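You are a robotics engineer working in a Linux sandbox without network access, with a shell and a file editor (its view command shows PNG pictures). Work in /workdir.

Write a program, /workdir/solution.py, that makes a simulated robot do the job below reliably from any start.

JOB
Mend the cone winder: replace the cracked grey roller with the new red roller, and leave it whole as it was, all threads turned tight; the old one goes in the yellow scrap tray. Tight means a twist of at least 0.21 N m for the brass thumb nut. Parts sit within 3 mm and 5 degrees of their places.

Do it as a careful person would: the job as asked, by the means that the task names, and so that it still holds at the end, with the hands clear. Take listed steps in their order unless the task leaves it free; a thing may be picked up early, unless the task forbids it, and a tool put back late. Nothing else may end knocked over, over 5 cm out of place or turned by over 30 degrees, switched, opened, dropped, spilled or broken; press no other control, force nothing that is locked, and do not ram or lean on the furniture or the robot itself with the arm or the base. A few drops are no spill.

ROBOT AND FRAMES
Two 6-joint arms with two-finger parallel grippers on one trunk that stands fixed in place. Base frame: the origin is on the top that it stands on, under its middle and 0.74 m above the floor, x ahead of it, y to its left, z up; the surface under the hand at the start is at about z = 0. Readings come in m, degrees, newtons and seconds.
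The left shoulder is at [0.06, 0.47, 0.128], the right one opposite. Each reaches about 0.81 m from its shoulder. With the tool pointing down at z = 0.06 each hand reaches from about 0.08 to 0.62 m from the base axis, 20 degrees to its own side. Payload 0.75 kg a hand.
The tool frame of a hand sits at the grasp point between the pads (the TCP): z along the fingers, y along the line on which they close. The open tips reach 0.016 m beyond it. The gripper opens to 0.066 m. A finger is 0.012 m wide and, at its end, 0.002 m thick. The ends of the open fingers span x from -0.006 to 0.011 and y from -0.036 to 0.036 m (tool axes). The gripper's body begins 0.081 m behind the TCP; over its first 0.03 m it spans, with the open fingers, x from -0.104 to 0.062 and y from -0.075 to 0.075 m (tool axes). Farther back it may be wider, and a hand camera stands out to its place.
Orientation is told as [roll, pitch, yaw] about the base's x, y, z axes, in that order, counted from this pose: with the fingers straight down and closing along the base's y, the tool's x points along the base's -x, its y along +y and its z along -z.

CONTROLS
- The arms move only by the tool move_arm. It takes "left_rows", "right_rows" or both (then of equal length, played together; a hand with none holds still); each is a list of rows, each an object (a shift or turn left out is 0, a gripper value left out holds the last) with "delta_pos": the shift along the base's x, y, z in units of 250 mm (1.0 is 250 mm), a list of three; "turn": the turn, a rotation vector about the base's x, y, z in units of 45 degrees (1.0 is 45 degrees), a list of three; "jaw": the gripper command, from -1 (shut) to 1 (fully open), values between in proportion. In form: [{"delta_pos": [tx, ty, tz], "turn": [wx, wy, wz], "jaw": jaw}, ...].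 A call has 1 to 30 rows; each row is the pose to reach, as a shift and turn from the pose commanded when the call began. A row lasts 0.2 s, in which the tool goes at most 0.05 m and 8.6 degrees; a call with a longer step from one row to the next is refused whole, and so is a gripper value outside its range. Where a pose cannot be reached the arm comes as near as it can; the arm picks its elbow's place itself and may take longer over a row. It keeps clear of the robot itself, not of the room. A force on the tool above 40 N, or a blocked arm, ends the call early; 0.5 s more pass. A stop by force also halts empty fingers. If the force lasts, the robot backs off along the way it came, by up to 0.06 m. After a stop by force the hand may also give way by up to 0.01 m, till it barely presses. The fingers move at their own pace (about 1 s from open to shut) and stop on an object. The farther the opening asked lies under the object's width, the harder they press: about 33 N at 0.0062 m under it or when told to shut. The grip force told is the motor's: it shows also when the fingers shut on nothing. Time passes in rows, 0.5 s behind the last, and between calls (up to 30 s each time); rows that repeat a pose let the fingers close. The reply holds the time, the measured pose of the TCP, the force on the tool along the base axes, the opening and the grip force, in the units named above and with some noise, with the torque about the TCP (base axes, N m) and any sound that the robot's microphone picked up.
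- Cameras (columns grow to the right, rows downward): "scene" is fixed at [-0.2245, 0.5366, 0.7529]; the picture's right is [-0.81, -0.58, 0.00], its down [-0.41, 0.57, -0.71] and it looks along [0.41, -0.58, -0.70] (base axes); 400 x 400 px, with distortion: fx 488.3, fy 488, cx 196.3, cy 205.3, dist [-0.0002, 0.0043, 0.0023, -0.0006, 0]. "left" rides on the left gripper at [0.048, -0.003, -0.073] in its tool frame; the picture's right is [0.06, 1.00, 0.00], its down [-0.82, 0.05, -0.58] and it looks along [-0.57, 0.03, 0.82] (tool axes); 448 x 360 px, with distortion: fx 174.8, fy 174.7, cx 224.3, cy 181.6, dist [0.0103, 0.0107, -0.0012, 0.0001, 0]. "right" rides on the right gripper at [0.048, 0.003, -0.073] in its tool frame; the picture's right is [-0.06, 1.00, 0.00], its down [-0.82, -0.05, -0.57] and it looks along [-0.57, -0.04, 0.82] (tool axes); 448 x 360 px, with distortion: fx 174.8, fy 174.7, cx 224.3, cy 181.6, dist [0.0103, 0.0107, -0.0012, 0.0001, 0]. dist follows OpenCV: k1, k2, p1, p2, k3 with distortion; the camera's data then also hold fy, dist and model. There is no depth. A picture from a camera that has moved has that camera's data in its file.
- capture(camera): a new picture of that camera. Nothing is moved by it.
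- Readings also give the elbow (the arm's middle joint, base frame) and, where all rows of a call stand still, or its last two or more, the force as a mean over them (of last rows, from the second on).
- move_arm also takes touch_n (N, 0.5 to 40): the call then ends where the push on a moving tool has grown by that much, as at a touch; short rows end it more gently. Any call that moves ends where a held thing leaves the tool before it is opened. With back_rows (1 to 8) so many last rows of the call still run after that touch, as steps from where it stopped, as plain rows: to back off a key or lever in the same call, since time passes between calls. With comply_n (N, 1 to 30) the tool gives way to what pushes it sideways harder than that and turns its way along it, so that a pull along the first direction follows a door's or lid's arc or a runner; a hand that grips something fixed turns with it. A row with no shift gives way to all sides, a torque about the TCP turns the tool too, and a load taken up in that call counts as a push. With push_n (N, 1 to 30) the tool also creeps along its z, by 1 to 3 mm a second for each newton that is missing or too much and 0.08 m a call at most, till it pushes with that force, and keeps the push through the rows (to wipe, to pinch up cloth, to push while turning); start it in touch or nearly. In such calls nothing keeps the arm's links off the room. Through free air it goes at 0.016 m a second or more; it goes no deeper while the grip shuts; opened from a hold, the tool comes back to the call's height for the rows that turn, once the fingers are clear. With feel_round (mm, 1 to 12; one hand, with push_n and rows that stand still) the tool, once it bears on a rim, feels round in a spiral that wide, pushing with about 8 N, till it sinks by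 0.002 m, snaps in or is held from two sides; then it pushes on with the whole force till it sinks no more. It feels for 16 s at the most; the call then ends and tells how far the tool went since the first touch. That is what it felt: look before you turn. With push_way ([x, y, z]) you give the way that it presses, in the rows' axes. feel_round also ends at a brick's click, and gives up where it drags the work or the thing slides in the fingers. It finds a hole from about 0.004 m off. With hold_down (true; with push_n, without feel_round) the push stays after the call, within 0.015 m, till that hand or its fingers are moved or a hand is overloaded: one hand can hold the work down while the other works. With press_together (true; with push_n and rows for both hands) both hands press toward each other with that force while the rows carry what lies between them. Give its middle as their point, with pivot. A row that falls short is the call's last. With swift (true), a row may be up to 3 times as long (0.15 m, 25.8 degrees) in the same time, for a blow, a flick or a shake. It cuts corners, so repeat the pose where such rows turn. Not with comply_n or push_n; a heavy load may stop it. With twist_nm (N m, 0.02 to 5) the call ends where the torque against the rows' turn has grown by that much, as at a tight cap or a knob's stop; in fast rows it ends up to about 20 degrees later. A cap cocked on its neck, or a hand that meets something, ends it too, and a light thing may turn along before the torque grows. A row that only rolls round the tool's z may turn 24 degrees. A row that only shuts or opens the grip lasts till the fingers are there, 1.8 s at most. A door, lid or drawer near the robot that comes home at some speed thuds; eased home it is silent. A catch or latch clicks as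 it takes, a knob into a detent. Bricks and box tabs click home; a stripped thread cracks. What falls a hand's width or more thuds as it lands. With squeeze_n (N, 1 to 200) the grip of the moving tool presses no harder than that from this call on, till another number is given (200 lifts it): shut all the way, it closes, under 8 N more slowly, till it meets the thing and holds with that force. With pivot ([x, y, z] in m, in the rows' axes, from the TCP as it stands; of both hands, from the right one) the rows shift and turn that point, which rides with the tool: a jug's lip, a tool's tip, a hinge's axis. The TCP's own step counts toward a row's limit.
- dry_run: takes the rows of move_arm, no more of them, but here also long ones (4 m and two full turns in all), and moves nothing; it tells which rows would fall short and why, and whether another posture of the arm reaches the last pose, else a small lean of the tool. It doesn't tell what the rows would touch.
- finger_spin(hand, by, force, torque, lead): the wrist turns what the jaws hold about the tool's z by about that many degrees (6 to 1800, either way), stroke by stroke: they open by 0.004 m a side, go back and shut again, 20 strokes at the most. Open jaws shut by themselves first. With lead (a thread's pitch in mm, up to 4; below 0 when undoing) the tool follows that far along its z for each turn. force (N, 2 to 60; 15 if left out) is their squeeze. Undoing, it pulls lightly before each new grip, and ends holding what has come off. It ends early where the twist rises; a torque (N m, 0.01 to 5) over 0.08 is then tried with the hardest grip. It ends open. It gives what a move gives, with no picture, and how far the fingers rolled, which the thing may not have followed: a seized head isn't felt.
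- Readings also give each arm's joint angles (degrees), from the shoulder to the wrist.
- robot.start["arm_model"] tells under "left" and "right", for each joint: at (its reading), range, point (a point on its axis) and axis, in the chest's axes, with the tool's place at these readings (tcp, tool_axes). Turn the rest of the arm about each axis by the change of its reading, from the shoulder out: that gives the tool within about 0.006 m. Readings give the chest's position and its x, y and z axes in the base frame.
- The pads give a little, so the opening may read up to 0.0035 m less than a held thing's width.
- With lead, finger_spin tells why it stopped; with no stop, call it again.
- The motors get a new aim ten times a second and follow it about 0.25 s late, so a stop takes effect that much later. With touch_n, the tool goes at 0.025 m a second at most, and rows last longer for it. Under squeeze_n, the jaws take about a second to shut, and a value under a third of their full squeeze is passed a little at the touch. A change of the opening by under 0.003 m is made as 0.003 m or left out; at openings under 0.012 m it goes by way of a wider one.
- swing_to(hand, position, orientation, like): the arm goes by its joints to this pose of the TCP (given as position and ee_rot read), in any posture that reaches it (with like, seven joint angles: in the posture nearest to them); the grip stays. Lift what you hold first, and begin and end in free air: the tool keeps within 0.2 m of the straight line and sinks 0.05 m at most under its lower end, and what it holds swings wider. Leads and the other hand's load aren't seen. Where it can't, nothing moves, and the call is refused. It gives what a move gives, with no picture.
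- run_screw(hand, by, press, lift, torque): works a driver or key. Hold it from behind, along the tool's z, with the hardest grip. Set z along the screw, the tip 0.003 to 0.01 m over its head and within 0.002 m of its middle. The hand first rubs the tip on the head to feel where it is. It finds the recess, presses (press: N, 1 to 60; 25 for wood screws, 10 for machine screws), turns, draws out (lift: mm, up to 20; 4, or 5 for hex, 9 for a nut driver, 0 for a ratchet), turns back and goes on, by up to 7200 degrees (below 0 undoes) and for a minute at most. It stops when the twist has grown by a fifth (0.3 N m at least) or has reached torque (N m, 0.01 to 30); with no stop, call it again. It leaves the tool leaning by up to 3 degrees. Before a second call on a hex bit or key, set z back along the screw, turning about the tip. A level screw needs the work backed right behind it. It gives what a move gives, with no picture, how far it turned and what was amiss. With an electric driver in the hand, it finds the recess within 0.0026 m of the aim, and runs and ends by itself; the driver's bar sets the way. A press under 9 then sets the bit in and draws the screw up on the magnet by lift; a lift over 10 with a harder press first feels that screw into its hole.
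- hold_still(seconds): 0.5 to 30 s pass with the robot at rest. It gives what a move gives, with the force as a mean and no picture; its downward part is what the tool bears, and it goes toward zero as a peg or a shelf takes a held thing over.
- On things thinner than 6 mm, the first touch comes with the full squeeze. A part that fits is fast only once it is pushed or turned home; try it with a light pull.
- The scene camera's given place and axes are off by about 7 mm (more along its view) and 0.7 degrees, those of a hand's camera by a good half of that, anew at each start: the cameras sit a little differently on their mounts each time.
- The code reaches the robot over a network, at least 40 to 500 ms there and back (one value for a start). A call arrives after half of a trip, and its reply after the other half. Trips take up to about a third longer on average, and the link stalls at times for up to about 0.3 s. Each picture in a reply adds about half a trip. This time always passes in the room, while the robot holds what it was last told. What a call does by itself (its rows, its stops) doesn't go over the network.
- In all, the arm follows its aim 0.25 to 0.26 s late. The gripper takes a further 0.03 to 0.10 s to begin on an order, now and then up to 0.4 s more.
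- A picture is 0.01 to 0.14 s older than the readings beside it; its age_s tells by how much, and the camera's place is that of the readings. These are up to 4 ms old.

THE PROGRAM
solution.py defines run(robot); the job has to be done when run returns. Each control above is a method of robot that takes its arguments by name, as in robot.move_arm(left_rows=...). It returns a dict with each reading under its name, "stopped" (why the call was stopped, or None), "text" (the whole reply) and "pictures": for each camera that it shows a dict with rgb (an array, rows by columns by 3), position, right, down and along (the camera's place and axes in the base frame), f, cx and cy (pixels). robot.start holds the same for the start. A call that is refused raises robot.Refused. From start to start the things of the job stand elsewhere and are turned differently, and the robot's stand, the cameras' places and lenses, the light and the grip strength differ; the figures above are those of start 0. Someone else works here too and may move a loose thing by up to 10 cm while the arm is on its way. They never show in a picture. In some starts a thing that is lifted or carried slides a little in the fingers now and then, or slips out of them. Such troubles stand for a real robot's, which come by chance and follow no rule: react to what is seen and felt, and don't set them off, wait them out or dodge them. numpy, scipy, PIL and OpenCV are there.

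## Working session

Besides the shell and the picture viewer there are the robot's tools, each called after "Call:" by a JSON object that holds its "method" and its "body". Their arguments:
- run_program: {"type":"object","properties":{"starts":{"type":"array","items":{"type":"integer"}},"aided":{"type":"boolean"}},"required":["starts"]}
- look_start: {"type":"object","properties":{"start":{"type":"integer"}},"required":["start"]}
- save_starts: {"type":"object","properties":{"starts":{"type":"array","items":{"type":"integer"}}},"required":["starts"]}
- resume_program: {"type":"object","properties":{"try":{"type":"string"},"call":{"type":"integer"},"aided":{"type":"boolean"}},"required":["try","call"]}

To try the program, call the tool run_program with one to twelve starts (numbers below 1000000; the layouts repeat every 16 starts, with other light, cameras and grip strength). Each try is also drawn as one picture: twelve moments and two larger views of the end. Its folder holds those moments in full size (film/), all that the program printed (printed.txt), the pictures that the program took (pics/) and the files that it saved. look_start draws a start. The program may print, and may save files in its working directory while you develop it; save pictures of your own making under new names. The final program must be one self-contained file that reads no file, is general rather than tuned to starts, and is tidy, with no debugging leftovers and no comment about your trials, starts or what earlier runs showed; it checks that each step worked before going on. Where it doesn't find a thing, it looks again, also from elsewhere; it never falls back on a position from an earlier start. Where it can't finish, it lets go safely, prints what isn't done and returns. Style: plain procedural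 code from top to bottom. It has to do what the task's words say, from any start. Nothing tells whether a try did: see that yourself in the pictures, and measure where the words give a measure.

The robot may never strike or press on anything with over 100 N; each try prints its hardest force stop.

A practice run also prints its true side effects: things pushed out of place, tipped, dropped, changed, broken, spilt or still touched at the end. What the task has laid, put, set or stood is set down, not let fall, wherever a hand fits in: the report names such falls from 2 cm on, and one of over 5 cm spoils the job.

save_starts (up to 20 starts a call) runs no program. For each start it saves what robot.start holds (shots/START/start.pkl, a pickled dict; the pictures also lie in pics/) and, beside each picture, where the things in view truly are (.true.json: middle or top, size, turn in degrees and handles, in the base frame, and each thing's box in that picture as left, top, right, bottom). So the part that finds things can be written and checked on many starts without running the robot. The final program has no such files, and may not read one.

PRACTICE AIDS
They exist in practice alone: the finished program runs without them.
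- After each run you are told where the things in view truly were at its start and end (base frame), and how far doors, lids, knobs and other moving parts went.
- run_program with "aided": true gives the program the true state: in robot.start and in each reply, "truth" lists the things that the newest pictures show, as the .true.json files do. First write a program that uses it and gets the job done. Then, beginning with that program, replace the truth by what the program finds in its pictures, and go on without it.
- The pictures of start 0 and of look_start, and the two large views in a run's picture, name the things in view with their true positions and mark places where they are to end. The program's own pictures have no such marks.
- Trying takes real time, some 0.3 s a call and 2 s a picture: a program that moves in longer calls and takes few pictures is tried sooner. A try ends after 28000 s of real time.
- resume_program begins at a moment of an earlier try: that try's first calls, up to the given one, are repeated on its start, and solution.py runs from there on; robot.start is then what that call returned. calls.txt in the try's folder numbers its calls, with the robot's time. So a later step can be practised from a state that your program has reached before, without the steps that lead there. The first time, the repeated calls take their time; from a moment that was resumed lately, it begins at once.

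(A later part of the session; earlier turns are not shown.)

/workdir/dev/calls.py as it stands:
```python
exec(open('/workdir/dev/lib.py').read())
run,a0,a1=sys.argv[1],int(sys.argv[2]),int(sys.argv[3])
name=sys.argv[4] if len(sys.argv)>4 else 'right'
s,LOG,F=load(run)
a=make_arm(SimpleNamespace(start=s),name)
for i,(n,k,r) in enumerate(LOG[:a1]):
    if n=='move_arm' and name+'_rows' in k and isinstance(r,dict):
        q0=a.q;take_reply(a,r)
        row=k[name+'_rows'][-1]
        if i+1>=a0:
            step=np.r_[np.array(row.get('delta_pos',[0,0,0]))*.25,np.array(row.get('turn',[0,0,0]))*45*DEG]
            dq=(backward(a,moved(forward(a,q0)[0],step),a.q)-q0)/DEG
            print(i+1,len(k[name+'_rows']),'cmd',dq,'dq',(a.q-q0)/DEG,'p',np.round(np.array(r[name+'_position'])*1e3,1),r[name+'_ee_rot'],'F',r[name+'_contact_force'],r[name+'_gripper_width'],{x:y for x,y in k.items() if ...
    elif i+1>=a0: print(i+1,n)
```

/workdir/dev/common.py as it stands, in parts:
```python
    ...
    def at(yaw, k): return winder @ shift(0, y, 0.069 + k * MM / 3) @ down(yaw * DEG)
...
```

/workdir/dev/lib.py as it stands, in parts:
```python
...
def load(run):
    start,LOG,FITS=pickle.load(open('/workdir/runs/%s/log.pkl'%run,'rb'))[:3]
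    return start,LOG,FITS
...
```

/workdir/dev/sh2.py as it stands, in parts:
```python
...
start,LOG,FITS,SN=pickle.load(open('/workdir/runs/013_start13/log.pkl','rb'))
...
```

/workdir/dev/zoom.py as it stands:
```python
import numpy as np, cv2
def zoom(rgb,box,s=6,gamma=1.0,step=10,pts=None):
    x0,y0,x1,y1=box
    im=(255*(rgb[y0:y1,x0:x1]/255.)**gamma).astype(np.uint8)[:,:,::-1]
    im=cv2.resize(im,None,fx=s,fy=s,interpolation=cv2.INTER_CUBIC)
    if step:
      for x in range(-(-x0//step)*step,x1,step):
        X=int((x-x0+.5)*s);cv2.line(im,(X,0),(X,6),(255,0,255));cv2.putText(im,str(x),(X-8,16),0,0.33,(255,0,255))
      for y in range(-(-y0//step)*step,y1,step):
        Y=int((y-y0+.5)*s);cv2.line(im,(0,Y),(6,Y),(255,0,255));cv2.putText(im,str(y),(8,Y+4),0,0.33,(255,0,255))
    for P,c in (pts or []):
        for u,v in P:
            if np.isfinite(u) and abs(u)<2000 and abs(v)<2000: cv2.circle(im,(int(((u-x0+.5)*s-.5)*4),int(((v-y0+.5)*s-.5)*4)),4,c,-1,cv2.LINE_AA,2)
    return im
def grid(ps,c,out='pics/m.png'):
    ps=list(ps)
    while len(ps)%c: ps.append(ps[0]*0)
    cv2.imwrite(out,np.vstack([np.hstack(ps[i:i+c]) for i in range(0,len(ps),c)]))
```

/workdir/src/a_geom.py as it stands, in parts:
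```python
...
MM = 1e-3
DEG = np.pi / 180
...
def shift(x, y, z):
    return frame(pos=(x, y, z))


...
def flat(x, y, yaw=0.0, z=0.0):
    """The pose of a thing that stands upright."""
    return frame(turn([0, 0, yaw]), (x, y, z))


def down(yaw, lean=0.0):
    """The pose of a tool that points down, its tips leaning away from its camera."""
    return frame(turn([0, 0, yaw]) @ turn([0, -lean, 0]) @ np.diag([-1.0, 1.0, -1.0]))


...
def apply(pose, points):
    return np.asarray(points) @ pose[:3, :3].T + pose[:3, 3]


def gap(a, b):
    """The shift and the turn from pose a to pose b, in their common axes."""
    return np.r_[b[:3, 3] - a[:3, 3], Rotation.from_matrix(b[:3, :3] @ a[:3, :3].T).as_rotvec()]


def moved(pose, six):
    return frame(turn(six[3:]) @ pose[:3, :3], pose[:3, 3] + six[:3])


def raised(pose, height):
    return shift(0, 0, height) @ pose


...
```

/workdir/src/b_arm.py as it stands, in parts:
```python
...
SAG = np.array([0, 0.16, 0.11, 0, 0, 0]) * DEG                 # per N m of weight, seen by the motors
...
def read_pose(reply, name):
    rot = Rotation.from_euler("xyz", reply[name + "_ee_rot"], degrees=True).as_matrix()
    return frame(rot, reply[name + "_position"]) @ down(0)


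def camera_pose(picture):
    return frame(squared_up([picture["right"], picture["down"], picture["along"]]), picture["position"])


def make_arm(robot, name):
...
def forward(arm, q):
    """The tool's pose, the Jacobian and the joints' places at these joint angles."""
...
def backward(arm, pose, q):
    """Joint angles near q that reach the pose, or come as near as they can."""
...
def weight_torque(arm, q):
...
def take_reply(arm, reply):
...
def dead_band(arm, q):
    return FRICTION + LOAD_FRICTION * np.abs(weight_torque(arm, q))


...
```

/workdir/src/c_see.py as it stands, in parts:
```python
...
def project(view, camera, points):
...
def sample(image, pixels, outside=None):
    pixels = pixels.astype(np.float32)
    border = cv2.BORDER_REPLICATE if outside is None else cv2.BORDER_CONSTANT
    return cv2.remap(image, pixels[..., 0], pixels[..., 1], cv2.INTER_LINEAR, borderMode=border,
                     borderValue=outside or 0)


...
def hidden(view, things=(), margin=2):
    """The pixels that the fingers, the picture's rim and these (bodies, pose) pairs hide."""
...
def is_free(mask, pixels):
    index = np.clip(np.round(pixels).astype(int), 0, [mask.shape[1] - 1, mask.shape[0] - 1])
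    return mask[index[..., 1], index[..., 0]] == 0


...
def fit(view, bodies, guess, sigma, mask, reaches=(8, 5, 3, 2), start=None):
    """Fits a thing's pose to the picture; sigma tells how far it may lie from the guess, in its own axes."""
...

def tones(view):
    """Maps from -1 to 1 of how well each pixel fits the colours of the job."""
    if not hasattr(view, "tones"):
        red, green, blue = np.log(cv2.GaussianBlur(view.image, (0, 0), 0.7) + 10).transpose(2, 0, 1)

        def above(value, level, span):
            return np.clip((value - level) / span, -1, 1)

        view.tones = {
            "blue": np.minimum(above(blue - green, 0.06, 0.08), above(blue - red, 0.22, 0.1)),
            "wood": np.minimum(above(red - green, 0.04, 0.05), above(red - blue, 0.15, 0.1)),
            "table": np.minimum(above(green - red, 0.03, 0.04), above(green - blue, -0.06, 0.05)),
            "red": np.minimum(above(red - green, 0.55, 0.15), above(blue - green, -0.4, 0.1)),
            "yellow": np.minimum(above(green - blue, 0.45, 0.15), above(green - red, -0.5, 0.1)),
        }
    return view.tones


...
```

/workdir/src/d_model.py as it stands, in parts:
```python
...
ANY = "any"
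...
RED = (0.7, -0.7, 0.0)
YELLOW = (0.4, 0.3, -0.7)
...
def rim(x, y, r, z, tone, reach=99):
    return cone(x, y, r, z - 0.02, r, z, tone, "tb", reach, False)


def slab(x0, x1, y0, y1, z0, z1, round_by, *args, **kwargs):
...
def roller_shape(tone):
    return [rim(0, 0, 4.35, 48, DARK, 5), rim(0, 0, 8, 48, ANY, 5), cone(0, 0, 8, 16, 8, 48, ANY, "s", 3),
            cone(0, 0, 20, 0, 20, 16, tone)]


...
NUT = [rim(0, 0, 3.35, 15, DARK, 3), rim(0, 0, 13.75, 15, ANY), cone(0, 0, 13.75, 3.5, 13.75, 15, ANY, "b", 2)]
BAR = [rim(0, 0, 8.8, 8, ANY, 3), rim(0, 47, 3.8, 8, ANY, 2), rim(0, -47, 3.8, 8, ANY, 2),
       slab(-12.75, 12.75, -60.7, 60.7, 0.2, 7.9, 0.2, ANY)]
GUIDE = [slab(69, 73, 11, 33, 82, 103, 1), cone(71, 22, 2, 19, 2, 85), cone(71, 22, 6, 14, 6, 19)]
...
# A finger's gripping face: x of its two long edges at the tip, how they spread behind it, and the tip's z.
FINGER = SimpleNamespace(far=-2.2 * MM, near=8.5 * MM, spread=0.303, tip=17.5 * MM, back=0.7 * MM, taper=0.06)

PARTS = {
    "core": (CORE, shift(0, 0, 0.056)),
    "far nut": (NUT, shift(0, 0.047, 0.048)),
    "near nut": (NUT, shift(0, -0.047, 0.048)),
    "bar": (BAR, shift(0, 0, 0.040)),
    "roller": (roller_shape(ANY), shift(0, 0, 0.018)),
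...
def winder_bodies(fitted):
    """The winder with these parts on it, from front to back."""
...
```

```bash
cd /workdir && cat > dev/lead.py <<'E'
exec(open('/workdir/dev/lib.py').read())
run=sys.argv[1];name=sys.argv[2] if len(sys.argv)>2 else 'right'
s,LOG,F=load(run)
a=make_arm(SimpleNamespace(start=s),name)
cmd=forward(a,a.q)[0];rows=[]
for i,(n,k,r) in enumerate(LOG):
    if n=='move_arm' and name+'_rows' in k and isinstance(r,dict):
        take_reply(a,r);row=k[name+'_rows'][-1]
        cmd=moved(cmd,np.r_[np.array(row.get('delta_pos',[0,0,0]))*.25,np.array(row.get('turn',[0,0,0]))*45*DEG])
        lead=backward(a,cmd,a.q)+SAG*weight_torque(a,a.q)-a.q
        band=dead_band(a,a.q);ex=lead-np.clip(lead,-band,band)
        rows.append(np.r_[i+1,lead/DEG,ex/DEG])
rows=np.array(rows)
for c in np.array_split(rows,16): print(int(c[0,0]),'lead mean',c[:,1:7].mean(0),'max excess',np.abs(c[:,7:]).max(0))
E
python3 dev/lead.py 013_start13; python3 dev/calls.py 013_start13 46 75 | cut -c1-230
```

```text
2 lead mean [ 0.32  0.53 -0.04 -0.43 -0.03  0.37] max excess [0.64 0.96 0.31 0.98 0.7  0.97]
39 lead mean [-0.06  0.74  0.06  0.41 -0.33 -0.39] max excess [0.73 1.02 0.35 1.18 1.23 1.5 ]
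67 lead mean [-0.22  0.86  0.11  0.58 -0.5  -0.72] max excess [0.52 0.92 0.35 1.18 0.98 1.35]
94 lead mean [-0.2   0.41  0.25  0.61 -0.56 -0.65] max excess [0.48 0.87 0.6  1.18 1.09 1.17]
121 lead mean [-0.24  0.19  0.15  0.5  -0.47 -0.6 ] max excess [0.59 0.66 0.37 1.24 1.03 1.16]
148 lead mean [-0.12  0.69 -0.16  0.29 -0.22 -0.29] max excess [0.62 1.39 0.48 1.22 1.04 1.17]
182 lead mean [-0.35  0.38  0.14  0.57 -0.59 -0.68] max excess [0.61 0.94 0.53 1.08 1.44 1.17]
212 lead mean [-0.36  0.29  0.27  0.6  -0.58 -0.7 ] max excess [0.77 1.03 0.56 1.13 1.23 1.21]
239 lead mean [-0.4   0.38  0.22  0.66 -0.74 -0.84] max excess [0.6  0.82 0.3  1.06 1.3  1.39]
266 lead mean [-0.37  0.26  0.21  0.52 -0.65 -0.8 ] max excess [0.62 0.94 0.5  1.1  1.37 1.43]
292 lead mean [-0.34  0.71  0.08  0.42 -0.42 -0.6 ] max excess [0.72 1.17 0.45 1.09 1.17 1.73]
323 lead mean [-0.1   0.64 -0.3   0.1   0.11 -0.12] max excess [0.79 1.31 0.61 1.56 0.65 2.42]
359 lead mean [-0.23  0.35 -0.34  0.53  0.03 -0.47] max excess [0.97 1.22 0.53 1.2  0.76 1.63]
390 lead mean [ 0.39  0.75 -0.14 -0.41 -0.17  0.51] max excess [1.59 1.23 0.5  1.   1.6  2.27]
426 lead mean [ 0.37  0.22 -0.43 -0.39 -0.02  0.38] max excess [0.81 1.67 0.57 0.92 0.43 0.87]
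456 lead mean [ 0.21  0.72 -0.24 -0.26 -0.11  0.24] max excess [0.78 1.87 0.62 1.04 1.04 1.39]
46 26 cmd [-5.3   9.79 -6.    0.85 -4.42 84.62] dq [-4.41 10.23 -6.65 -0.1  -3.84 85.11] p [ 225.1 -143.8  136. ] [2.5, 1.9, 0.3] F [-4.5, -4.9, 1.6] 0.0415  
47 6 cmd [-0.25  2.91  5.28  0.02 -7.31  0.27] dq [-0.06  3.    4.54 -0.08 -7.    0.5 ] p [ 225.8 -144.9   94.8] [1.9, 2.0, -0.6] F [0.2, 1.2, 7.1] 0.0415  
48 capture
49 7 cmd [-0.2   0.71  0.65  0.08 -1.16 -0.19] dq [-0.09  0.71  0.44  0.02 -0.94  0.25] p [ 226.5 -144.9   88.2] [1.7, 2.1, -1.0] F [0.0, 2.0, 6.0] 0.0415  
50 7 cmd [-0.11  0.74  0.61  0.07 -1.07 -0.44] dq [-0.2   0.68  0.88 -0.07 -1.37 -0.14] p [ 227.5 -146.4   79.8] [1.5, 2.1, -1.1] F [0.2, 1.5, 5.4] 0.0415  
51 6 cmd [ 0.16  0.62  0.74  0.13 -1.33 -0.3 ] dq [ 0.03  0.72  0.86  0.03 -1.34 -0.35] p [ 226.8 -147.3   71.3] [1.3, 2.2, -0.8] F [0.9, 2.0, 6.8] 0.0415  
52 5 cmd [ 0.06  0.44  0.53  0.11 -1.05  0.2 ] dq [ 0.04  0.53  0.55  0.25 -1.21 -0.03] p [ 226.2 -146.6   65.5] [1.5, 2.3, -0.9] F [1.6, 2.1, 5.5] 0.0415  
53 9 cmd [-0.33 -0.22  0.33  0.62 -1.12 59.33] dq [-0.45 -0.04  0.28  0.39 -0.54 58.18] p [ 227.8 -147.2   64.6] [-1.1, 2.9, -59.8] F [2.4, 2.1, 10.7] 0.0401  
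54 10 cmd [ 0.46 -1.79 -0.34 -0.5   0.55  1.88] dq [ 0.46 -0.06 -0.12 -0.51 -0.04  2.63] p [ 227.  -145.8   65.5] [-0.8, 2.6, -61.7] F [2.8, -0.5, -7.5] 0.0394  
55 4 cmd [ 0.03 -0.34 -0.26 -0.06  0.53 -0.69] dq [ 0.11 -0.25 -0.11 -0.07  0.28 -0.03] p [ 226.5 -145.6   67.6] [-0.7, 2.6, -61.5] F [2.6, 2.7, -9.1] 0.0394  
56 3 cmd [-0.15 -0.01 -0.    0.05 -0.28 -0.67] dq [ 0.01 -0.15  0.06  0.04 -0.03 -0.41] p [ 226.3 -145.6   68.3] [-0.6, 2.7, -61.1] F [3.9, 5.8, -7.2] 0.0394  
57 1 cmd [ 0. -0.  0.  0. -0.  0.] dq [-0.1  -0.02 -0.06  0.09 -0.18 -0.54] p [ 227.1 -144.9   68.7] [-0.4, 2.9, -60.7] F [4.9, 9.5, -1.7] 0.0255 {'squeeze_n': 200} 
58 17 cmd [   1.17   -2.03    2.87   -2.66   -4.03 -117.19] dq [   0.16   -0.14    0.1    -0.53    0.58 -118.97] p [ 226.4 -147.2   69. ] [2.3, -0.6, 58.7] F [6.4, 8.1, -0.2] 0.0255  
59 1 cmd [ 0. -0.  0. -0. -0.  0.] dq [-0.03 -0.04  0.03  0.12 -0.19 -0.39] p [ 226.5 -146.7   69.1] [2.4, -0.8, 59.0] F [3.9, 6.5, -4.6] 0.0364  
60 18 cmd [ -1.28  -1.83   2.72   3.02  -4.45 117.11] dq [  0.07  -0.08  -0.19   0.14  -0.07 119.51] p [ 226.4 -145.2   70.5] [-0.3, 2.7, -60.5] F [0.3, 2.4, -4.6] 0.0364  
61 1 cmd [-0.  0. -0.  0.  0. -0.] dq [-0.1  -0.03 -0.    0.09 -0.04  0.36] p [ 226.8 -145.2   70.7] [-0.3, 2.8, -61.0] F [1.1, 1.7, -2.8] 0.0272 {'squeeze_n': 15} 
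62 18 cmd [   0.86   -1.71    2.4    -1.92   -3.39 -118.4 ] dq [  -0.13   -0.05   -0.04   -0.01    0.59 -119.71] p [ 226.7 -146.9   71.2] [2.6, -0.7, 58.6] F [0.2, -2.5, -2.8] 0.0272  
63 1 cmd [ 0. -0.  0. -0. -0.  0.] dq [ 0.   -0.    0.01  0.23 -0.1  -0.42] p [ 226.2 -146.3   71.2] [2.8, -0.8, 58.9] F [0.2, -0.9, -6.1] 0.0364  
64 17 cmd [ -0.86  -1.55   2.28   2.02  -3.75 117.87] dq [  0.07  -0.08  -0.36  -0.28  -0.03 119.43] p [ 227.6 -144.7   73.3] [-0.2, 2.8, -60.3] F [1.3, 1.2, -2.6] 0.0364  
65 9 cmd [-0.12  1.42  0.26  0.17 -0.15  0.43] dq [ 0.06  0.13  0.1  -0.01 -0.26  0.65] p [ 227.4 -144.4   72. ] [-0.2, 2.8, -60.9] F [-2.9, -3.7, 2.7] 0.0364  
66 3 cmd [-0.12  0.    0.    0.16  0.46 -0.2 ] dq [-0.15  0.08  0.1   0.46  0.29 -0.29] p [ 226.2 -145.6   71.1] [-0.8, 2.9, -61.0] F [-1.1, -2.1, 2.3] 0.0364  
67 3 cmd [ 0.16 -0.   -0.   -0.3  -0.34  0.2 ] dq [-0.    0.02  0.01 -0.1   0.02 -0.06] p [ 226.4 -145.9   70.9] [-0.8, 2.8, -60.9] F [0.9, 1.5, 5.0] 0.0364  
68 1 cmd [ 0. -0. -0.  0.  0. -0.] dq [ 0.   -0.    0.01 -0.31 -0.08  0.06] p [ 227.3 -146.2   70.8] [-0.6, 2.6, -60.8] F [1.5, 0.4, 6.0] 0.0262 {'squeeze_n': 15} 
69 18 cmd [   0.29   -0.37    0.5    -0.34   -0.84 -119.6 ] dq [  -0.02   -0.01   -0.03    0.      0.25 -119.11] p [ 227.1 -146.6   71. ] [2.6, -0.6, 58.3] F [-0.2, -2.8, 6.6] 0.0255  
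70 1 cmd [ 0. -0.  0. -0. -0.  0.] dq [ 0.07 -0.    0.05  0.12 -0.14 -0.4 ] p [ 226.5 -146.1   70.8] [2.7, -0.7, 58.7] F [-1.7, -2.8, 3.8] 0.0364  
71 17 cmd [ -0.4   -0.32   0.46   0.4   -0.95 119.31] dq [ -0.27   0.27  -0.05  -0.19  -0.06 119.42] p [ 228.6 -147.2   69.3] [-0.8, 2.4, -60.9] F [-4.2, -10.2, -0.6] 0.0364  
72 3 cmd [ 0.25 -0.   -0.    0.19 -0.2   0.17] dq [ 0.27  0.03 -0.05  0.02 -0.34  0.26] p [ 227.8 -145.1   69.4] [-0.5, 2.6, -60.9] F [0.2, -2.9, 3.8] 0.0364  
73 3 cmd [-0.14  0.    0.    0.17  0.3  -0.2 ] dq [0.04 0.01 0.01 0.16 0.01 0.06] p [ 227.1 -144.8   69.3] [-0.6, 2.7, -61.0] F [-0.5, 1.6, 3.5] 0.0364  
74 3 cmd [-0.06  0.    0.    0.01  0.2  -0.15] dq [ 0.    0.    0.01  0.04  0.43 -0.02] p [ 226.2 -146.1   69.2] [-1.0, 2.5, -61.0] F [-4.5, -7.4, -1.2] 0.0364  
75 3 cmd [-0.06 -0.   -0.   -0.08 -0.25 -0.13] dq [ 0.02  0.06 -0.06  0.04 -0.14 -0.01] p [ 226.4 -145.3   69.1] [-0.9, 2.6, -61.0] F [-0.4, 1.7, 3.6] 0.0364  
```

```bash
cd /workdir && python3 - <<'E'
s=open('src/c_see.py').read()
i=s.index("def tones(view):")
s=s[:i]+'''def plane_pixels(view, xs, ys, height):
    return project(view, view.camera, np.stack(np.meshgrid(xs, ys, [height], indexing="ij"), -1)[:, :, 0])


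def edge_map(view, mask, xs, ys, height, tone):
    """The directions of the edges on a level plane: signed for a tone, else as doubled angles."""
    pixels = plane_pixels(view, xs, ys, height)
    light = cv2.GaussianBlur(np.log(sample(view.image, pixels) + 12), (0, 0), 1.2)
    dx, dy = np.gradient(light, axis=(0, 1))
    if tone == ANY:
        dx, dy = [d - 0.6 * d.mean(2, keepdims=True) for d in (dx, dy)]
        edges = ((dx + 1j * dy) ** 2).sum(2) / ((dx ** 2 + dy ** 2).sum(2) + 0.025 ** 2)
    else:
        edges = -(dx + 1j * dy) @ np.array(tone)
        edges /= np.hypot(np.abs(edges), 0.03)
    return edges * is_free(mask, pixels)


def ring_marks(ring, cell):
    """Evenly spread points of a level ring and its outward normals, as complex numbers."""
    corners = np.r_[ring, ring[:1]] @ [1, 1j, 0]
    ends = np.r_[0, np.cumsum(np.abs(np.diff(corners)))]
    marks = np.arange(cell / 2, ends[-1], cell)
    sides = np.diff(corners)[np.searchsorted(ends, marks) - 1]
    return np.interp(marks, ends, corners), -1j * sides / np.abs(sides)


def search(view, bodies, mask, centre, radius, yaws, cell, count):
    """The upright poses within radius of centre that match the picture's edges best."""
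    outlined = [b for b in bodies if b.tone is not None and b.reach > 5]
    half = int(max(np.hypot(*b.low[:, :2].T).max() for b in outlined) / cell) + 2
    steps = np.arange(-half - int(radius / cell), half + int(radius / cell) + 1) * cell
    xs, ys = centre[0] + steps, centre[1] + steps
    scores = np.zeros((len(yaws), len(steps) - 2 * half, len(steps) - 2 * half))
    for body in outlined:
        for ring in [body.high] + [body.low] * int(body.high[0, 2] - body.low[0, 2] > 0.03):
            edges = edge_map(view, mask, xs, ys, centre[2] + ring[0, 2], body.tone)
            points, normals = ring_marks(ring, cell)
            for score, spin in zip(scores, np.exp(1j * np.array(yaws))):
                pattern = np.zeros((2 * half + 1, 2 * half + 1), complex)
                index = np.round(points * spin / cell) + half * (1 + 1j)
                np.add.at(pattern, (index.real.astype(int), index.imag.astype(int)),
                          (normals * spin) ** (2 if body.tone == ANY else 1))
                for part in (np.real, np.imag):
                    score += cv2.matchTemplate(np.float32(part(edges)), np.float32(part(pattern)), cv2.TM_CCORR)
    poses = []
    for _ in range(count):
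        k, i, j = np.unravel_index(scores.argmax(), scores.shape)
        poses.append(flat(xs[i + half], ys[j + half], yaws[k], centre[2]))
        scores[:, max(i - 5, 0):i + 6, max(j - 5, 0):j + 6] = -np.inf
    return poses


'''
open('src/c_see.py','w').write(s)
s=open('src/d_model.py').read()
s=s.replace("far=-2.2 * MM, near=8.5 * MM","far=-2.5 * MM, near=8.2 * MM")
s=s.replace('''BAR = [rim(0, 0, 8.8, 8, ANY, 3), rim(0, 47, 3.8, 8, ANY, 2), rim(0, -47, 3.8, 8, ANY, 2),
       slab(-12.75, 12.75, -60.7, 60.7, 0.2, 7.9, 0.2, ANY)]''','''BAR = [rim(0, 0, 8.8, 8, ANY, 3), rim(47, 0, 3.8, 8, ANY, 2), rim(-47, 0, 3.8, 8, ANY, 2),
       slab(-60.7, 60.7, -12.75, 12.75, 0.2, 7.9, 0.2, ANY)]
TRAY = [slab(-70, 70, -70, 70, 2, 25, 12, YELLOW)]''')
s=s.replace('"bar": (BAR, shift(0, 0, 0.040))','"bar": (BAR, flat(0, 0, 90 * DEG, 0.040))')
open('src/d_model.py','w').write(s)
E
cat > dev/se1.py <<'E'
exec(open('/workdir/dev/lib.py').read())
import json,time
# winder / tray / red roller in the start pictures
def truth(s,c):
    t=json.load(open('shots/%d/pics/000_%s.true.json'%(s,c)));t=t['things'] if isinstance(t,dict) else t
    return {x['name']:x for x in t}
ps=[]
for s in range(16):
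    st=pickle.load(open('shots/%d/start.pkl'%s,'rb'))
    for c in ('scene','right','left'):
        pic=st['pictures'][c];T=truth(s,c)
        v=SimpleNamespace(picture=pic,image=pic['rgb'].astype(np.float32),camera=camera_pose(pic),tool=None if c=='scene' else read_pose(st,c),width=.066)
        mask=hidden(v,margin=6);line='%2d %-5s'%(s,c)
        for nm,B,ctr,rad,yaws,cell in [('blue winder base',winder_bodies(set(PARTS)),(.17,-.05,0),.25,np.arange(-180,180,5)*DEG,.004),('yellow scrap tray',TRAY,(.15,.25,0),.2,np.arange(0,90,6)*DEG,.004),('new red roller',roller_shape(RED),(.15,-.3,.006),.22,[0],.002)]:
            if nm not in T: line+=' |'+' '*44;continue
            t=time.time();P=search(v,B,mask,ctr,rad,yaws,cell,3)
            fs=[fit(v,B,p,[.02,.02,.015,4*DEG,4*DEG,6*DEG],mask,(8,5,3,2,2)) for p in P];k=np.argmax([f.count*f.share for f in fs]);f=fs[k]
            c0=apply(f.pose,[-.028*(nm[0]=='b'),0,0])
            line+=' | k%d %.2f %3d err %4.0f second %.2f %3d %.1fs'%(k,f.share,f.count,1e3*np.linalg.norm(c0[:2]-T[nm]['centre'][:2]),fs[(k+1)%3].share,fs[(k+1)%3].count,time.time()-t)+'   '
        print(line)
E
python3 dev/se1.py
```

```text
 0 scene | k0 0.76 192 err   27 second 0.23  62 0.3s    | k2 0.85 104 err   33 second 0.83 101 0.0s    | k0 0.89  32 err   12 second 0.89  31 0.0s   
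 0 right | k0 0.19  43 err  245 second 0.17  45 0.3s    | k1 0.12  18 err  290 second 0.08  10 0.0s    | k0 0.25  12 err  159 second 0.11   9 0.0s   
 0 left  | k1 0.89 124 err    8 second 0.26  46 0.2s    | k0 0.91  68 err   13 second 0.32  47 0.0s    | k0 0.24  15 err  196 second 0.20  13 0.1s   
 1 scene | k1 0.75 138 err   19 second 0.68 125 0.3s    | k1 0.64  39 err   14 second 0.63  38 0.0s    | k2 0.78  31 err    7 second 0.75  30 0.1s   
 1 right | k1 0.27  53 err  280 second 0.09  47 0.3s    | k1 0.26  20 err  250 second 0.16  13 0.0s    | k1 0.36  19 err  162 second 0.30  17 0.1s   
 1 left  | k0 0.90 161 err   19 second 0.39  91 0.3s    | k1 0.91  74 err   14 second 0.38  39 0.0s    | k0 0.46  13 err  202 second 0.35  13 0.1s   
 2 scene | k0 0.83  83 err    5 second 0.77  75 0.3s    | k0 0.97  65 err    7 second 0.96  64 0.0s    | k0 0.00   0 err   15 second 0.00   0 0.0s   
 2 right | k1 0.34  50 err  172 second 0.11  55 0.3s    | k0 0.00   0 err  260 second 0.00   0 0.0s    | k0 0.29  21 err  262 second 0.19  15 0.1s   
 2 left  | k0 0.00   0 err  337 second 0.00   0 0.2s    | k2 0.10  12 err  293 second 0.07   9 0.0s    | k0 0.00   0 err  293 second 0.00   0 0.0s   
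 3 scene | k0 0.77 154 err   35 second 0.38  75 0.3s    | k0 0.80  86 err   33 second 0.79  85 0.0s    | k2 0.81  26 err   21 second 0.78  25 0.1s   
 3 right | k0 0.96  87 err   39 second 0.36  72 0.3s    | k2 0.11   9 err  278 second 0.00   0 0.0s    | k0 0.71  12 err  180 second 0.24   9 0.1s   
 3 left  | k0 0.16  36 err  342 second 0.12  31 0.3s    | k0 0.19  10 err  306 second 0.10  13 0.0s    | k0 0.00   0 err  318 second 0.00   0 0.0s   
 4 scene | k0 0.75 175 err   21 second 0.75 174 0.3s    | k0 0.91 107 err   15 second 0.61  73 0.0s    | k1 0.91  31 err   20 second 0.85  29 0.1s   
 4 right | k0 0.82 146 err   16 second 0.50  84 0.3s    | k0 0.29  43 err  264 second 0.26  14 0.0s    | k0 0.50  22 err  252 second 0.34  16 0.1s   
 4 left  | k0 0.94 133 err   14 second 0.52  89 0.3s    | k0 0.94  58 err   14 second 0.92  57 0.0s    | k2 0.27  20 err  268 second 0.19  14 0.1s   
 5 scene | k0 0.65 138 err    8 second 0.25  64 0.3s    | k0 0.80  93 err   19 second 0.24  29 0.0s    | k2 0.71  25 err   12 second 0.61  22 0.1s   
 5 right | k1 0.22  57 err  261 second 0.16  38 0.3s    | k0 0.12  17 err  258 second 0.12  12 0.0s    | k1 0.33  13 err   61 second 0.24  12 0.1s   
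 5 left  | k2 0.16  43 err  218 second 0.16  36 0.3s    | k2 1.00  41 err   47 second 0.98  40 0.0s    | k2 0.22  17 err  205 second 0.27  13 0.1s   
 6 scene | k0 0.64 102 err    4 second 0.41  70 0.3s    |                                             | k2 0.81  22 err   26 second 0.74  20 0.1s   
 6 right | k2 0.17  60 err  217 second 0.16  57 0.3s    |                                             | k1 0.31  15 err  289 second 0.29  14 0.0s   
 6 left  | k1 0.32  43 err  245 second 0.00   0 0.2s    |                                             | k0 0.00   0 err  256 second 0.00   0 0.0s   
 7 scene | k0 0.71  87 err   23 second 0.70  87 0.3s    | k1 0.93  67 err   15 second 0.36  27 0.0s    | k0 0.78  14 err   22 second 0.00   0 0.0s   
 7 right | k2 0.22  39 err  244 second 0.14  55 0.3s    | k2 0.40   8 err  233 second 0.00   0 0.0s    | k0 0.96  51 err   11 second 0.31  15 0.1s   
 7 left  | k0 0.00   0 err  379 second 0.00   0 0.2s    | k0 0.12  14 err  241 second 0.07   8 0.0s    | k0 0.00   0 err  313 second 0.00   0 0.0s   
 8 scene | k1 0.70 131 err   32 second 0.19  35 0.3s    | k0 0.59  41 err   42 second 0.22  17 0.0s    | k1 0.78  31 err   24 second 0.70  28 0.0s   
 8 right | k0 0.20  43 err  246 second 0.09  39 0.3s    | k1 0.10  10 err  251 second 0.08   9 0.0s    | k1 0.26  15 err  209 second 0.10   6 0.1s   
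 8 left  | k1 1.00  72 err   10 second 0.16  40 0.3s    | k0 0.95 100 err   19 second 0.27  43 0.0s    | k2 0.33  25 err  255 second 0.31  23 0.1s   
 9 scene | k2 0.77 199 err   22 second 0.72 187 0.3s    | k0 0.91  81 err   41 second 0.47  44 0.0s    | k2 0.76  38 err   10 second 0.73  38 0.1s   
 9 right | k1 0.13  52 err  180 second 0.14  42 0.3s    | k0 0.23  40 err  279 second 0.17  20 0.0s    | k1 0.27  16 err  189 second 0.14   8 0.1s   
 9 left  | k1 0.98 150 err   24 second 0.23  44 0.3s    | k0 0.32  49 err  252 second 0.26  41 0.0s    | k2 0.16  13 err  244 second 0.21   8 0.0s   
10 scene | k2 0.80 154 err   13 second 0.81 153 0.3s    | k0 0.58  54 err   12 second 0.30  24 0.0s    | k2 0.97  28 err    5 second 0.90  26 0.0s   
10 right | k0 0.88 191 err    1 second 0.26  93 0.3s    | k0 0.95  60 err    9 second 0.35  32 0.0s    | k0 0.56  10 err  276 second 0.31  14 0.0s   
10 left  | k1 1.00 101 err   68 second 1.00  95 0.3s    | k0 0.90  91 err   12 second 0.49  48 0.0s    | k1 0.26  18 err  285 second 0.39   7 0.0s   
11 scene | k0 0.75 178 err   14 second 0.40  88 0.3s    | k0 0.96 107 err   29 second 0.34  39 0.0s    | k0 0.91  32 err   17 second 0.85  29 0.0s   
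11 right | k0 0.18  38 err  277 second 0.10  27 0.3s    | k0 0.16  17 err  187 second 0.09  13 0.0s    | k2 0.38  16 err  220 second 0.14  10 0.0s   
11 left  | k0 0.84 214 err   20 second 0.35  94 0.3s    | k0 0.91 108 err   24 second 0.46  54 0.0s    | k0 0.28  10 err   87 second 0.30   6 0.0s   
12 scene | k2 0.80 169 err    6 second 0.79 168 0.3s    | k0 0.67  46 err    7 second 0.64  45 0.0s    | k1 0.85  39 err    5 second 0.81  39 0.1s   
12 right | k0 0.14  71 err  138 second 0.14  46 0.3s    | k0 0.29  28 err  223 second 0.05   7 0.0s    | k0 0.40  19 err  252 second 0.20  10 0.1s   
12 left  | k0 1.00 111 err   28 second 1.00 111 0.3s    | k1 0.17  25 err  218 second 0.10  14 0.0s    | k0 0.20  15 err  239 second 0.21  14 0.1s   
13 scene | k0 0.70 115 err   15 second 0.23  34 0.3s    |                                             | k0 0.79  30 err   15 second 0.75  30 0.1s   
13 right | k0 0.25  47 err  228 second 0.22  48 0.3s    |                                             | k1 0.26  16 err  222 second 0.18  13 0.1s   
13 left  | k0 0.00   0 err  332 second 0.00   0 0.2s    |                                             | k0 0.00   0 err  296 second 0.00   0 0.0s   
14 scene | k0 0.67 134 err   17 second 0.30  63 0.3s    | k0 0.87  95 err   17 second 0.87  95 0.0s    | k2 0.31  11 err  208 second 0.27   8 0.1s   
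14 right | k0 0.57 118 err   49 second 0.37  78 0.3s    | k0 0.26  11 err  301 second 0.24   9 0.0s    | k2 0.83  15 err   25 second 0.23  21 0.1s   
14 left  | k0 0.37  66 err  309 second 0.15  39 0.3s    | k0 0.59  48 err  275 second 0.00   0 0.0s    | k0 0.00   0 err  316 second 0.00   0 0.0s   
15 scene | k0 0.62  66 err   27 second 0.30  33 0.3s    | k0 0.63  43 err   17 second 0.59  40 0.0s    | k2 0.80  16 err   30 second 0.00   0 0.0s   
15 right | k1 0.33  78 err  267 second 0.16  53 0.3s    | k0 0.00   0 err  322 second 0.00   0 0.0s    | k0 0.36  23 err  222 second 0.11   6 0.1s   
15 left  | k0 0.36  60 err  303 second 0.16  45 0.3s    | k0 0.91  86 err   16 second 0.47  51 0.0s    | k0 0.00   0 err  325 second 0.00   0 0.0s   
```

```bash
cd /workdir && cat > dev/reach.py <<'E'
exec(open('/workdir/dev/lib.py').read())
st=pickle.load(open('shots/13/start.pkl','rb'))
a=make_arm(SimpleNamespace(start=st),'left')
print(st['arm_model']['left']['range'], a.points, a.home[:3,3])
for d in (.46,.5,.55,.58,.6,.635):
    for lean in (0,10,20,25,30,35,40):
        az=-79*DEG;line='%.3f %2d'%(d,lean)
        for z in (.06,.16):
            p=shift(.06+d*np.cos(az),.47+d*np.sin(az),z)@down(az,lean*DEG)
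            q=backward(a,p,backward(a,shift(.15,.05,.15)@down(az),a.q));m=np.linalg.norm(gap(forward(a,q)[0],p))
            line+='  %s %s'%(np.round(q/DEG),'' if m<1e-3 else 'X')
        print(line)
for x,y in[(.104,.218),(.11,.284),(.195,.311),(.218,.229),(.12,.33)]:
    az=np.arctan2(y-.47,x-.06)
    for lean in(0,20,35):
        q=backward(a,shift(.15,.1,.15)@down(-75*DEG,lean*DEG),a.q);p0=forward(a,q)[0];p=shift(x,y,.16)@down(az+90*DEG,lean*DEG)
        for u in np.linspace(0,1,20): q=backward(a,moved(p0,gap(p0,p)*u),q)
        q2=backward(a,raised(p,-.115),q);print(x,y,lean,np.round(q/DEG),np.round(q2/DEG))
E
python3 dev/reach.py
```

```text
[[-175.0, 175.0], [-104.0, 70.0], [0.0, 0.0], [2.0, 178.0], [-175.0, 175.0], [-105.0, 126.0], [-175.0, 175.0]] [[0.06 0.47 0.08]
 [0.06 0.47 0.13]
 [0.1  0.47 0.43]
 [0.3  0.47 0.44]
 [0.4  0.47 0.45]
 [0.4  0.47 0.35]] [0.4  0.47 0.25]
0.460  0  [79. 25. 87.  0. 68. -0.]   [79. 21. 75. -0. 85. -0.] 
0.460 10  [79. 20. 97.  0. 54. -0.]   [79. 14. 86.  0. 71. -0.] 
0.460 20  [ 79.  15. 106.   0.  39.  -0.]   [79.  8. 96.  0. 57. -0.] 
0.460 25  [ 79.  13. 111.   0.  31.  -0.]   [ 79.   5. 100.   0.  50.  -0.] 
0.460 30  [ 79.  12. 115.   0.  24.  -0.]   [ 79.   3. 105.   0.  42.  -0.] 
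0.460 35  [ 79.  10. 119.   0.  16.  -0.]   [ 79.   1. 109.   0.  35.  -0.] 
0.460 40  [ 79.  10. 122.   0.   8.  -0.]   [ 79.  -1. 114.   0.  27.  -0.] 
0.500  0  [79. 33. 74. -0. 73. -0.]   [79. 30. 60. -0. 90. -0.] 
0.500 10  [79. 27. 86.  0. 58. -0.]   [79. 22. 74.  0. 75. -0.] 
0.500 20  [79. 21. 96.  0. 43. -0.]   [79. 15. 85.  0. 60. -0.] 
0.500 25  [ 79.  19. 101.   0.  35.  -0.]   [79. 13. 90.  0. 52. -0.] 
0.500 30  [ 79.  18. 105.   0.  27.  -0.]   [79. 10. 95.  0. 45. -0.] 
0.500 35  [ 79.  16. 109.   0.  19.  -0.]   [ 79.   8. 100.   0.  37.  -0.] 
0.500 40  [ 79.  16. 113.   0.  11.  -0.]   [ 79.   6. 105.   0.  29.  -0.] 
0.550  0  [79. 45. 53. -0. 82. -0.]   [ 79.  46.  31.  -0. 103.  -0.] 
0.550 10  [79. 36. 69.  0. 65. -0.]   [79. 34. 54.  0. 82. -0.] 
0.550 20  [79. 30. 81.  0. 49. -0.]   [79. 26. 69.  0. 65. -0.] 
0.550 25  [79. 28. 87.  0. 41. -0.]   [79. 22. 76.  0. 57. -0.] 
0.550 30  [79. 26. 92.  0. 32. -0.]   [79. 19. 82.  0. 49. -0.] 
0.550 35  [79. 24. 96.  0. 24. -0.]   [79. 17. 87.  0. 41. -0.] 
0.550 40  [ 79.  23. 101.   0.  16.  -0.]   [79. 15. 92.  0. 33. -0.] 
0.580  0  [79. 55. 33. -0. 92. -0.]   [ 79.  63.  -1.  -0. 118.  -0.] X
0.580 10  [79. 43. 56.  0. 71. -0.]   [79. 44. 36.  0. 90. -0.] 
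0.580 20  [79. 36. 71.  0. 53. -0.]   [79. 33. 58.  0. 70. -0.] 
0.580 25  [79. 33. 77.  0. 45. -0.]   [79. 29. 65.  0. 61. -0.] 
0.580 30  [79. 31. 83.  0. 36. -0.]   [79. 26. 72.  0. 52. -0.] 
0.580 35  [79. 29. 88.  0. 28. -0.]   [79. 23. 78.  0. 44. -0.] 
0.580 40  [79. 28. 93.  0. 20. -0.]   [79. 21. 84.  0. 36. -0.] 
0.600  0  [ 79.  72.  -0.  -0. 108.  -0.] X  [ 79.  64.  -1.  -0. 117.  -0.] X
0.600 10  [79. 49. 45.  0. 76. -0.]   [79. 49. 26.  0. 95. -0.] X
0.600 20  [79. 40. 63.  0. 57. -0.]   [79. 38. 48.  0. 74. -0.] 
0.600 25  [79. 37. 70.  0. 48. -0.]   [79. 34. 57.  0. 64. -0.] 
0.600 30  [79. 35. 76.  0. 39. -0.]   [79. 30. 65.  0. 55. -0.] 
0.600 35  [79. 33. 82.  0. 31. -0.]   [79. 27. 72.  0. 46. -0.] 
0.600 40  [79. 31. 87.  0. 22. -0.]   [79. 24. 78.  0. 38. -0.] 
0.635  0  [ 79.  73.  -1.  -0. 108.  -0.] X  [ 79.  64.  -1.  -0. 116.  -0.] X
0.635 10  [79. 72. -0.  0. 98. -0.] X  [ 79.  64.  -1.   0. 107.  -0.] X
0.635 20  [79. 50. 45.  0. 65. -0.]   [79. 55. 17.  0. 88. -0.] X
0.635 25  [79. 46. 55.  0. 55. -0.]   [79. 45. 37.  0. 73. -0.] 
0.635 30  [79. 42. 63.  0. 45. -0.]   [79. 39. 49.  0. 62. -0.] 
0.635 35  [79. 40. 69.  0. 36. -0.]   [79. 35. 58.  0. 52. -0.] 
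0.635 40  [79. 38. 75.  0. 27. -0.]   [79. 32. 65.  0. 43. -0.] 
0.104 0.218 0 [ 80. -18. 122.   0.  76.  90.] [ 80.  -7. 136.   0.  51.  90.]
0.104 0.218 20 [ 95. -16. 122. -20.  79. 109.] [ 95.  -4. 135. -23.  56. 119.]
0.104 0.218 35 [104. -11. 123. -32.  85. 122.] [104.   2. 134. -35.  65. 136.]
0.11 0.284 0 [ 75. -31. 132.   0.  79.  90.] [ 75. -19. 148.   0.  52.  90.]
0.11 0.284 20 [ 94. -28. 132. -19.  83. 113.] [ 94. -15. 147. -23.  57. 123.]
0.11 0.284 35 [106. -22. 132. -30.  89. 126.] [106.  -7. 145. -33.  65. 141.]
0.195 0.311 0 [ 50. -27. 129.   0.  78.  90.] [ 50. -16. 145.   0.  51.  90.]
0.195 0.311 20 [ 68. -24. 130. -19.  82. 112.] [ 68. -12. 144. -23.  57. 122.]
0.195 0.311 35 [ 78. -19. 130. -30.  88. 125.] [ 78.  -4. 142. -34.  65. 140.]
0.218 0.229 0 [ 57. -12. 116.   0.  76.  90.] [ 57.  -1. 129.   0.  52.  90.]
0.218 0.229 20 [ 70. -10. 116. -20.  79. 108.] [ 70.   1. 129. -23.  57. 117.]
0.218 0.229 35 [ 78.  -6. 117. -32.  84. 119.] [ 78.   7. 127. -36.  65. 133.]
0.12 0.33 0 [ 67. -40. 137.   0.  83.  90.] [ 67. -29. 154.   0.  54.  90.]
0.12 0.33 20 [ 91. -36. 137. -18.  87. 116.] [ 91. -23. 153. -21.  60. 126.]
0.12 0.33 35 [104. -29. 138. -27.  94. 131.] [104. -13. 151. -30.  67. 145.]
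```

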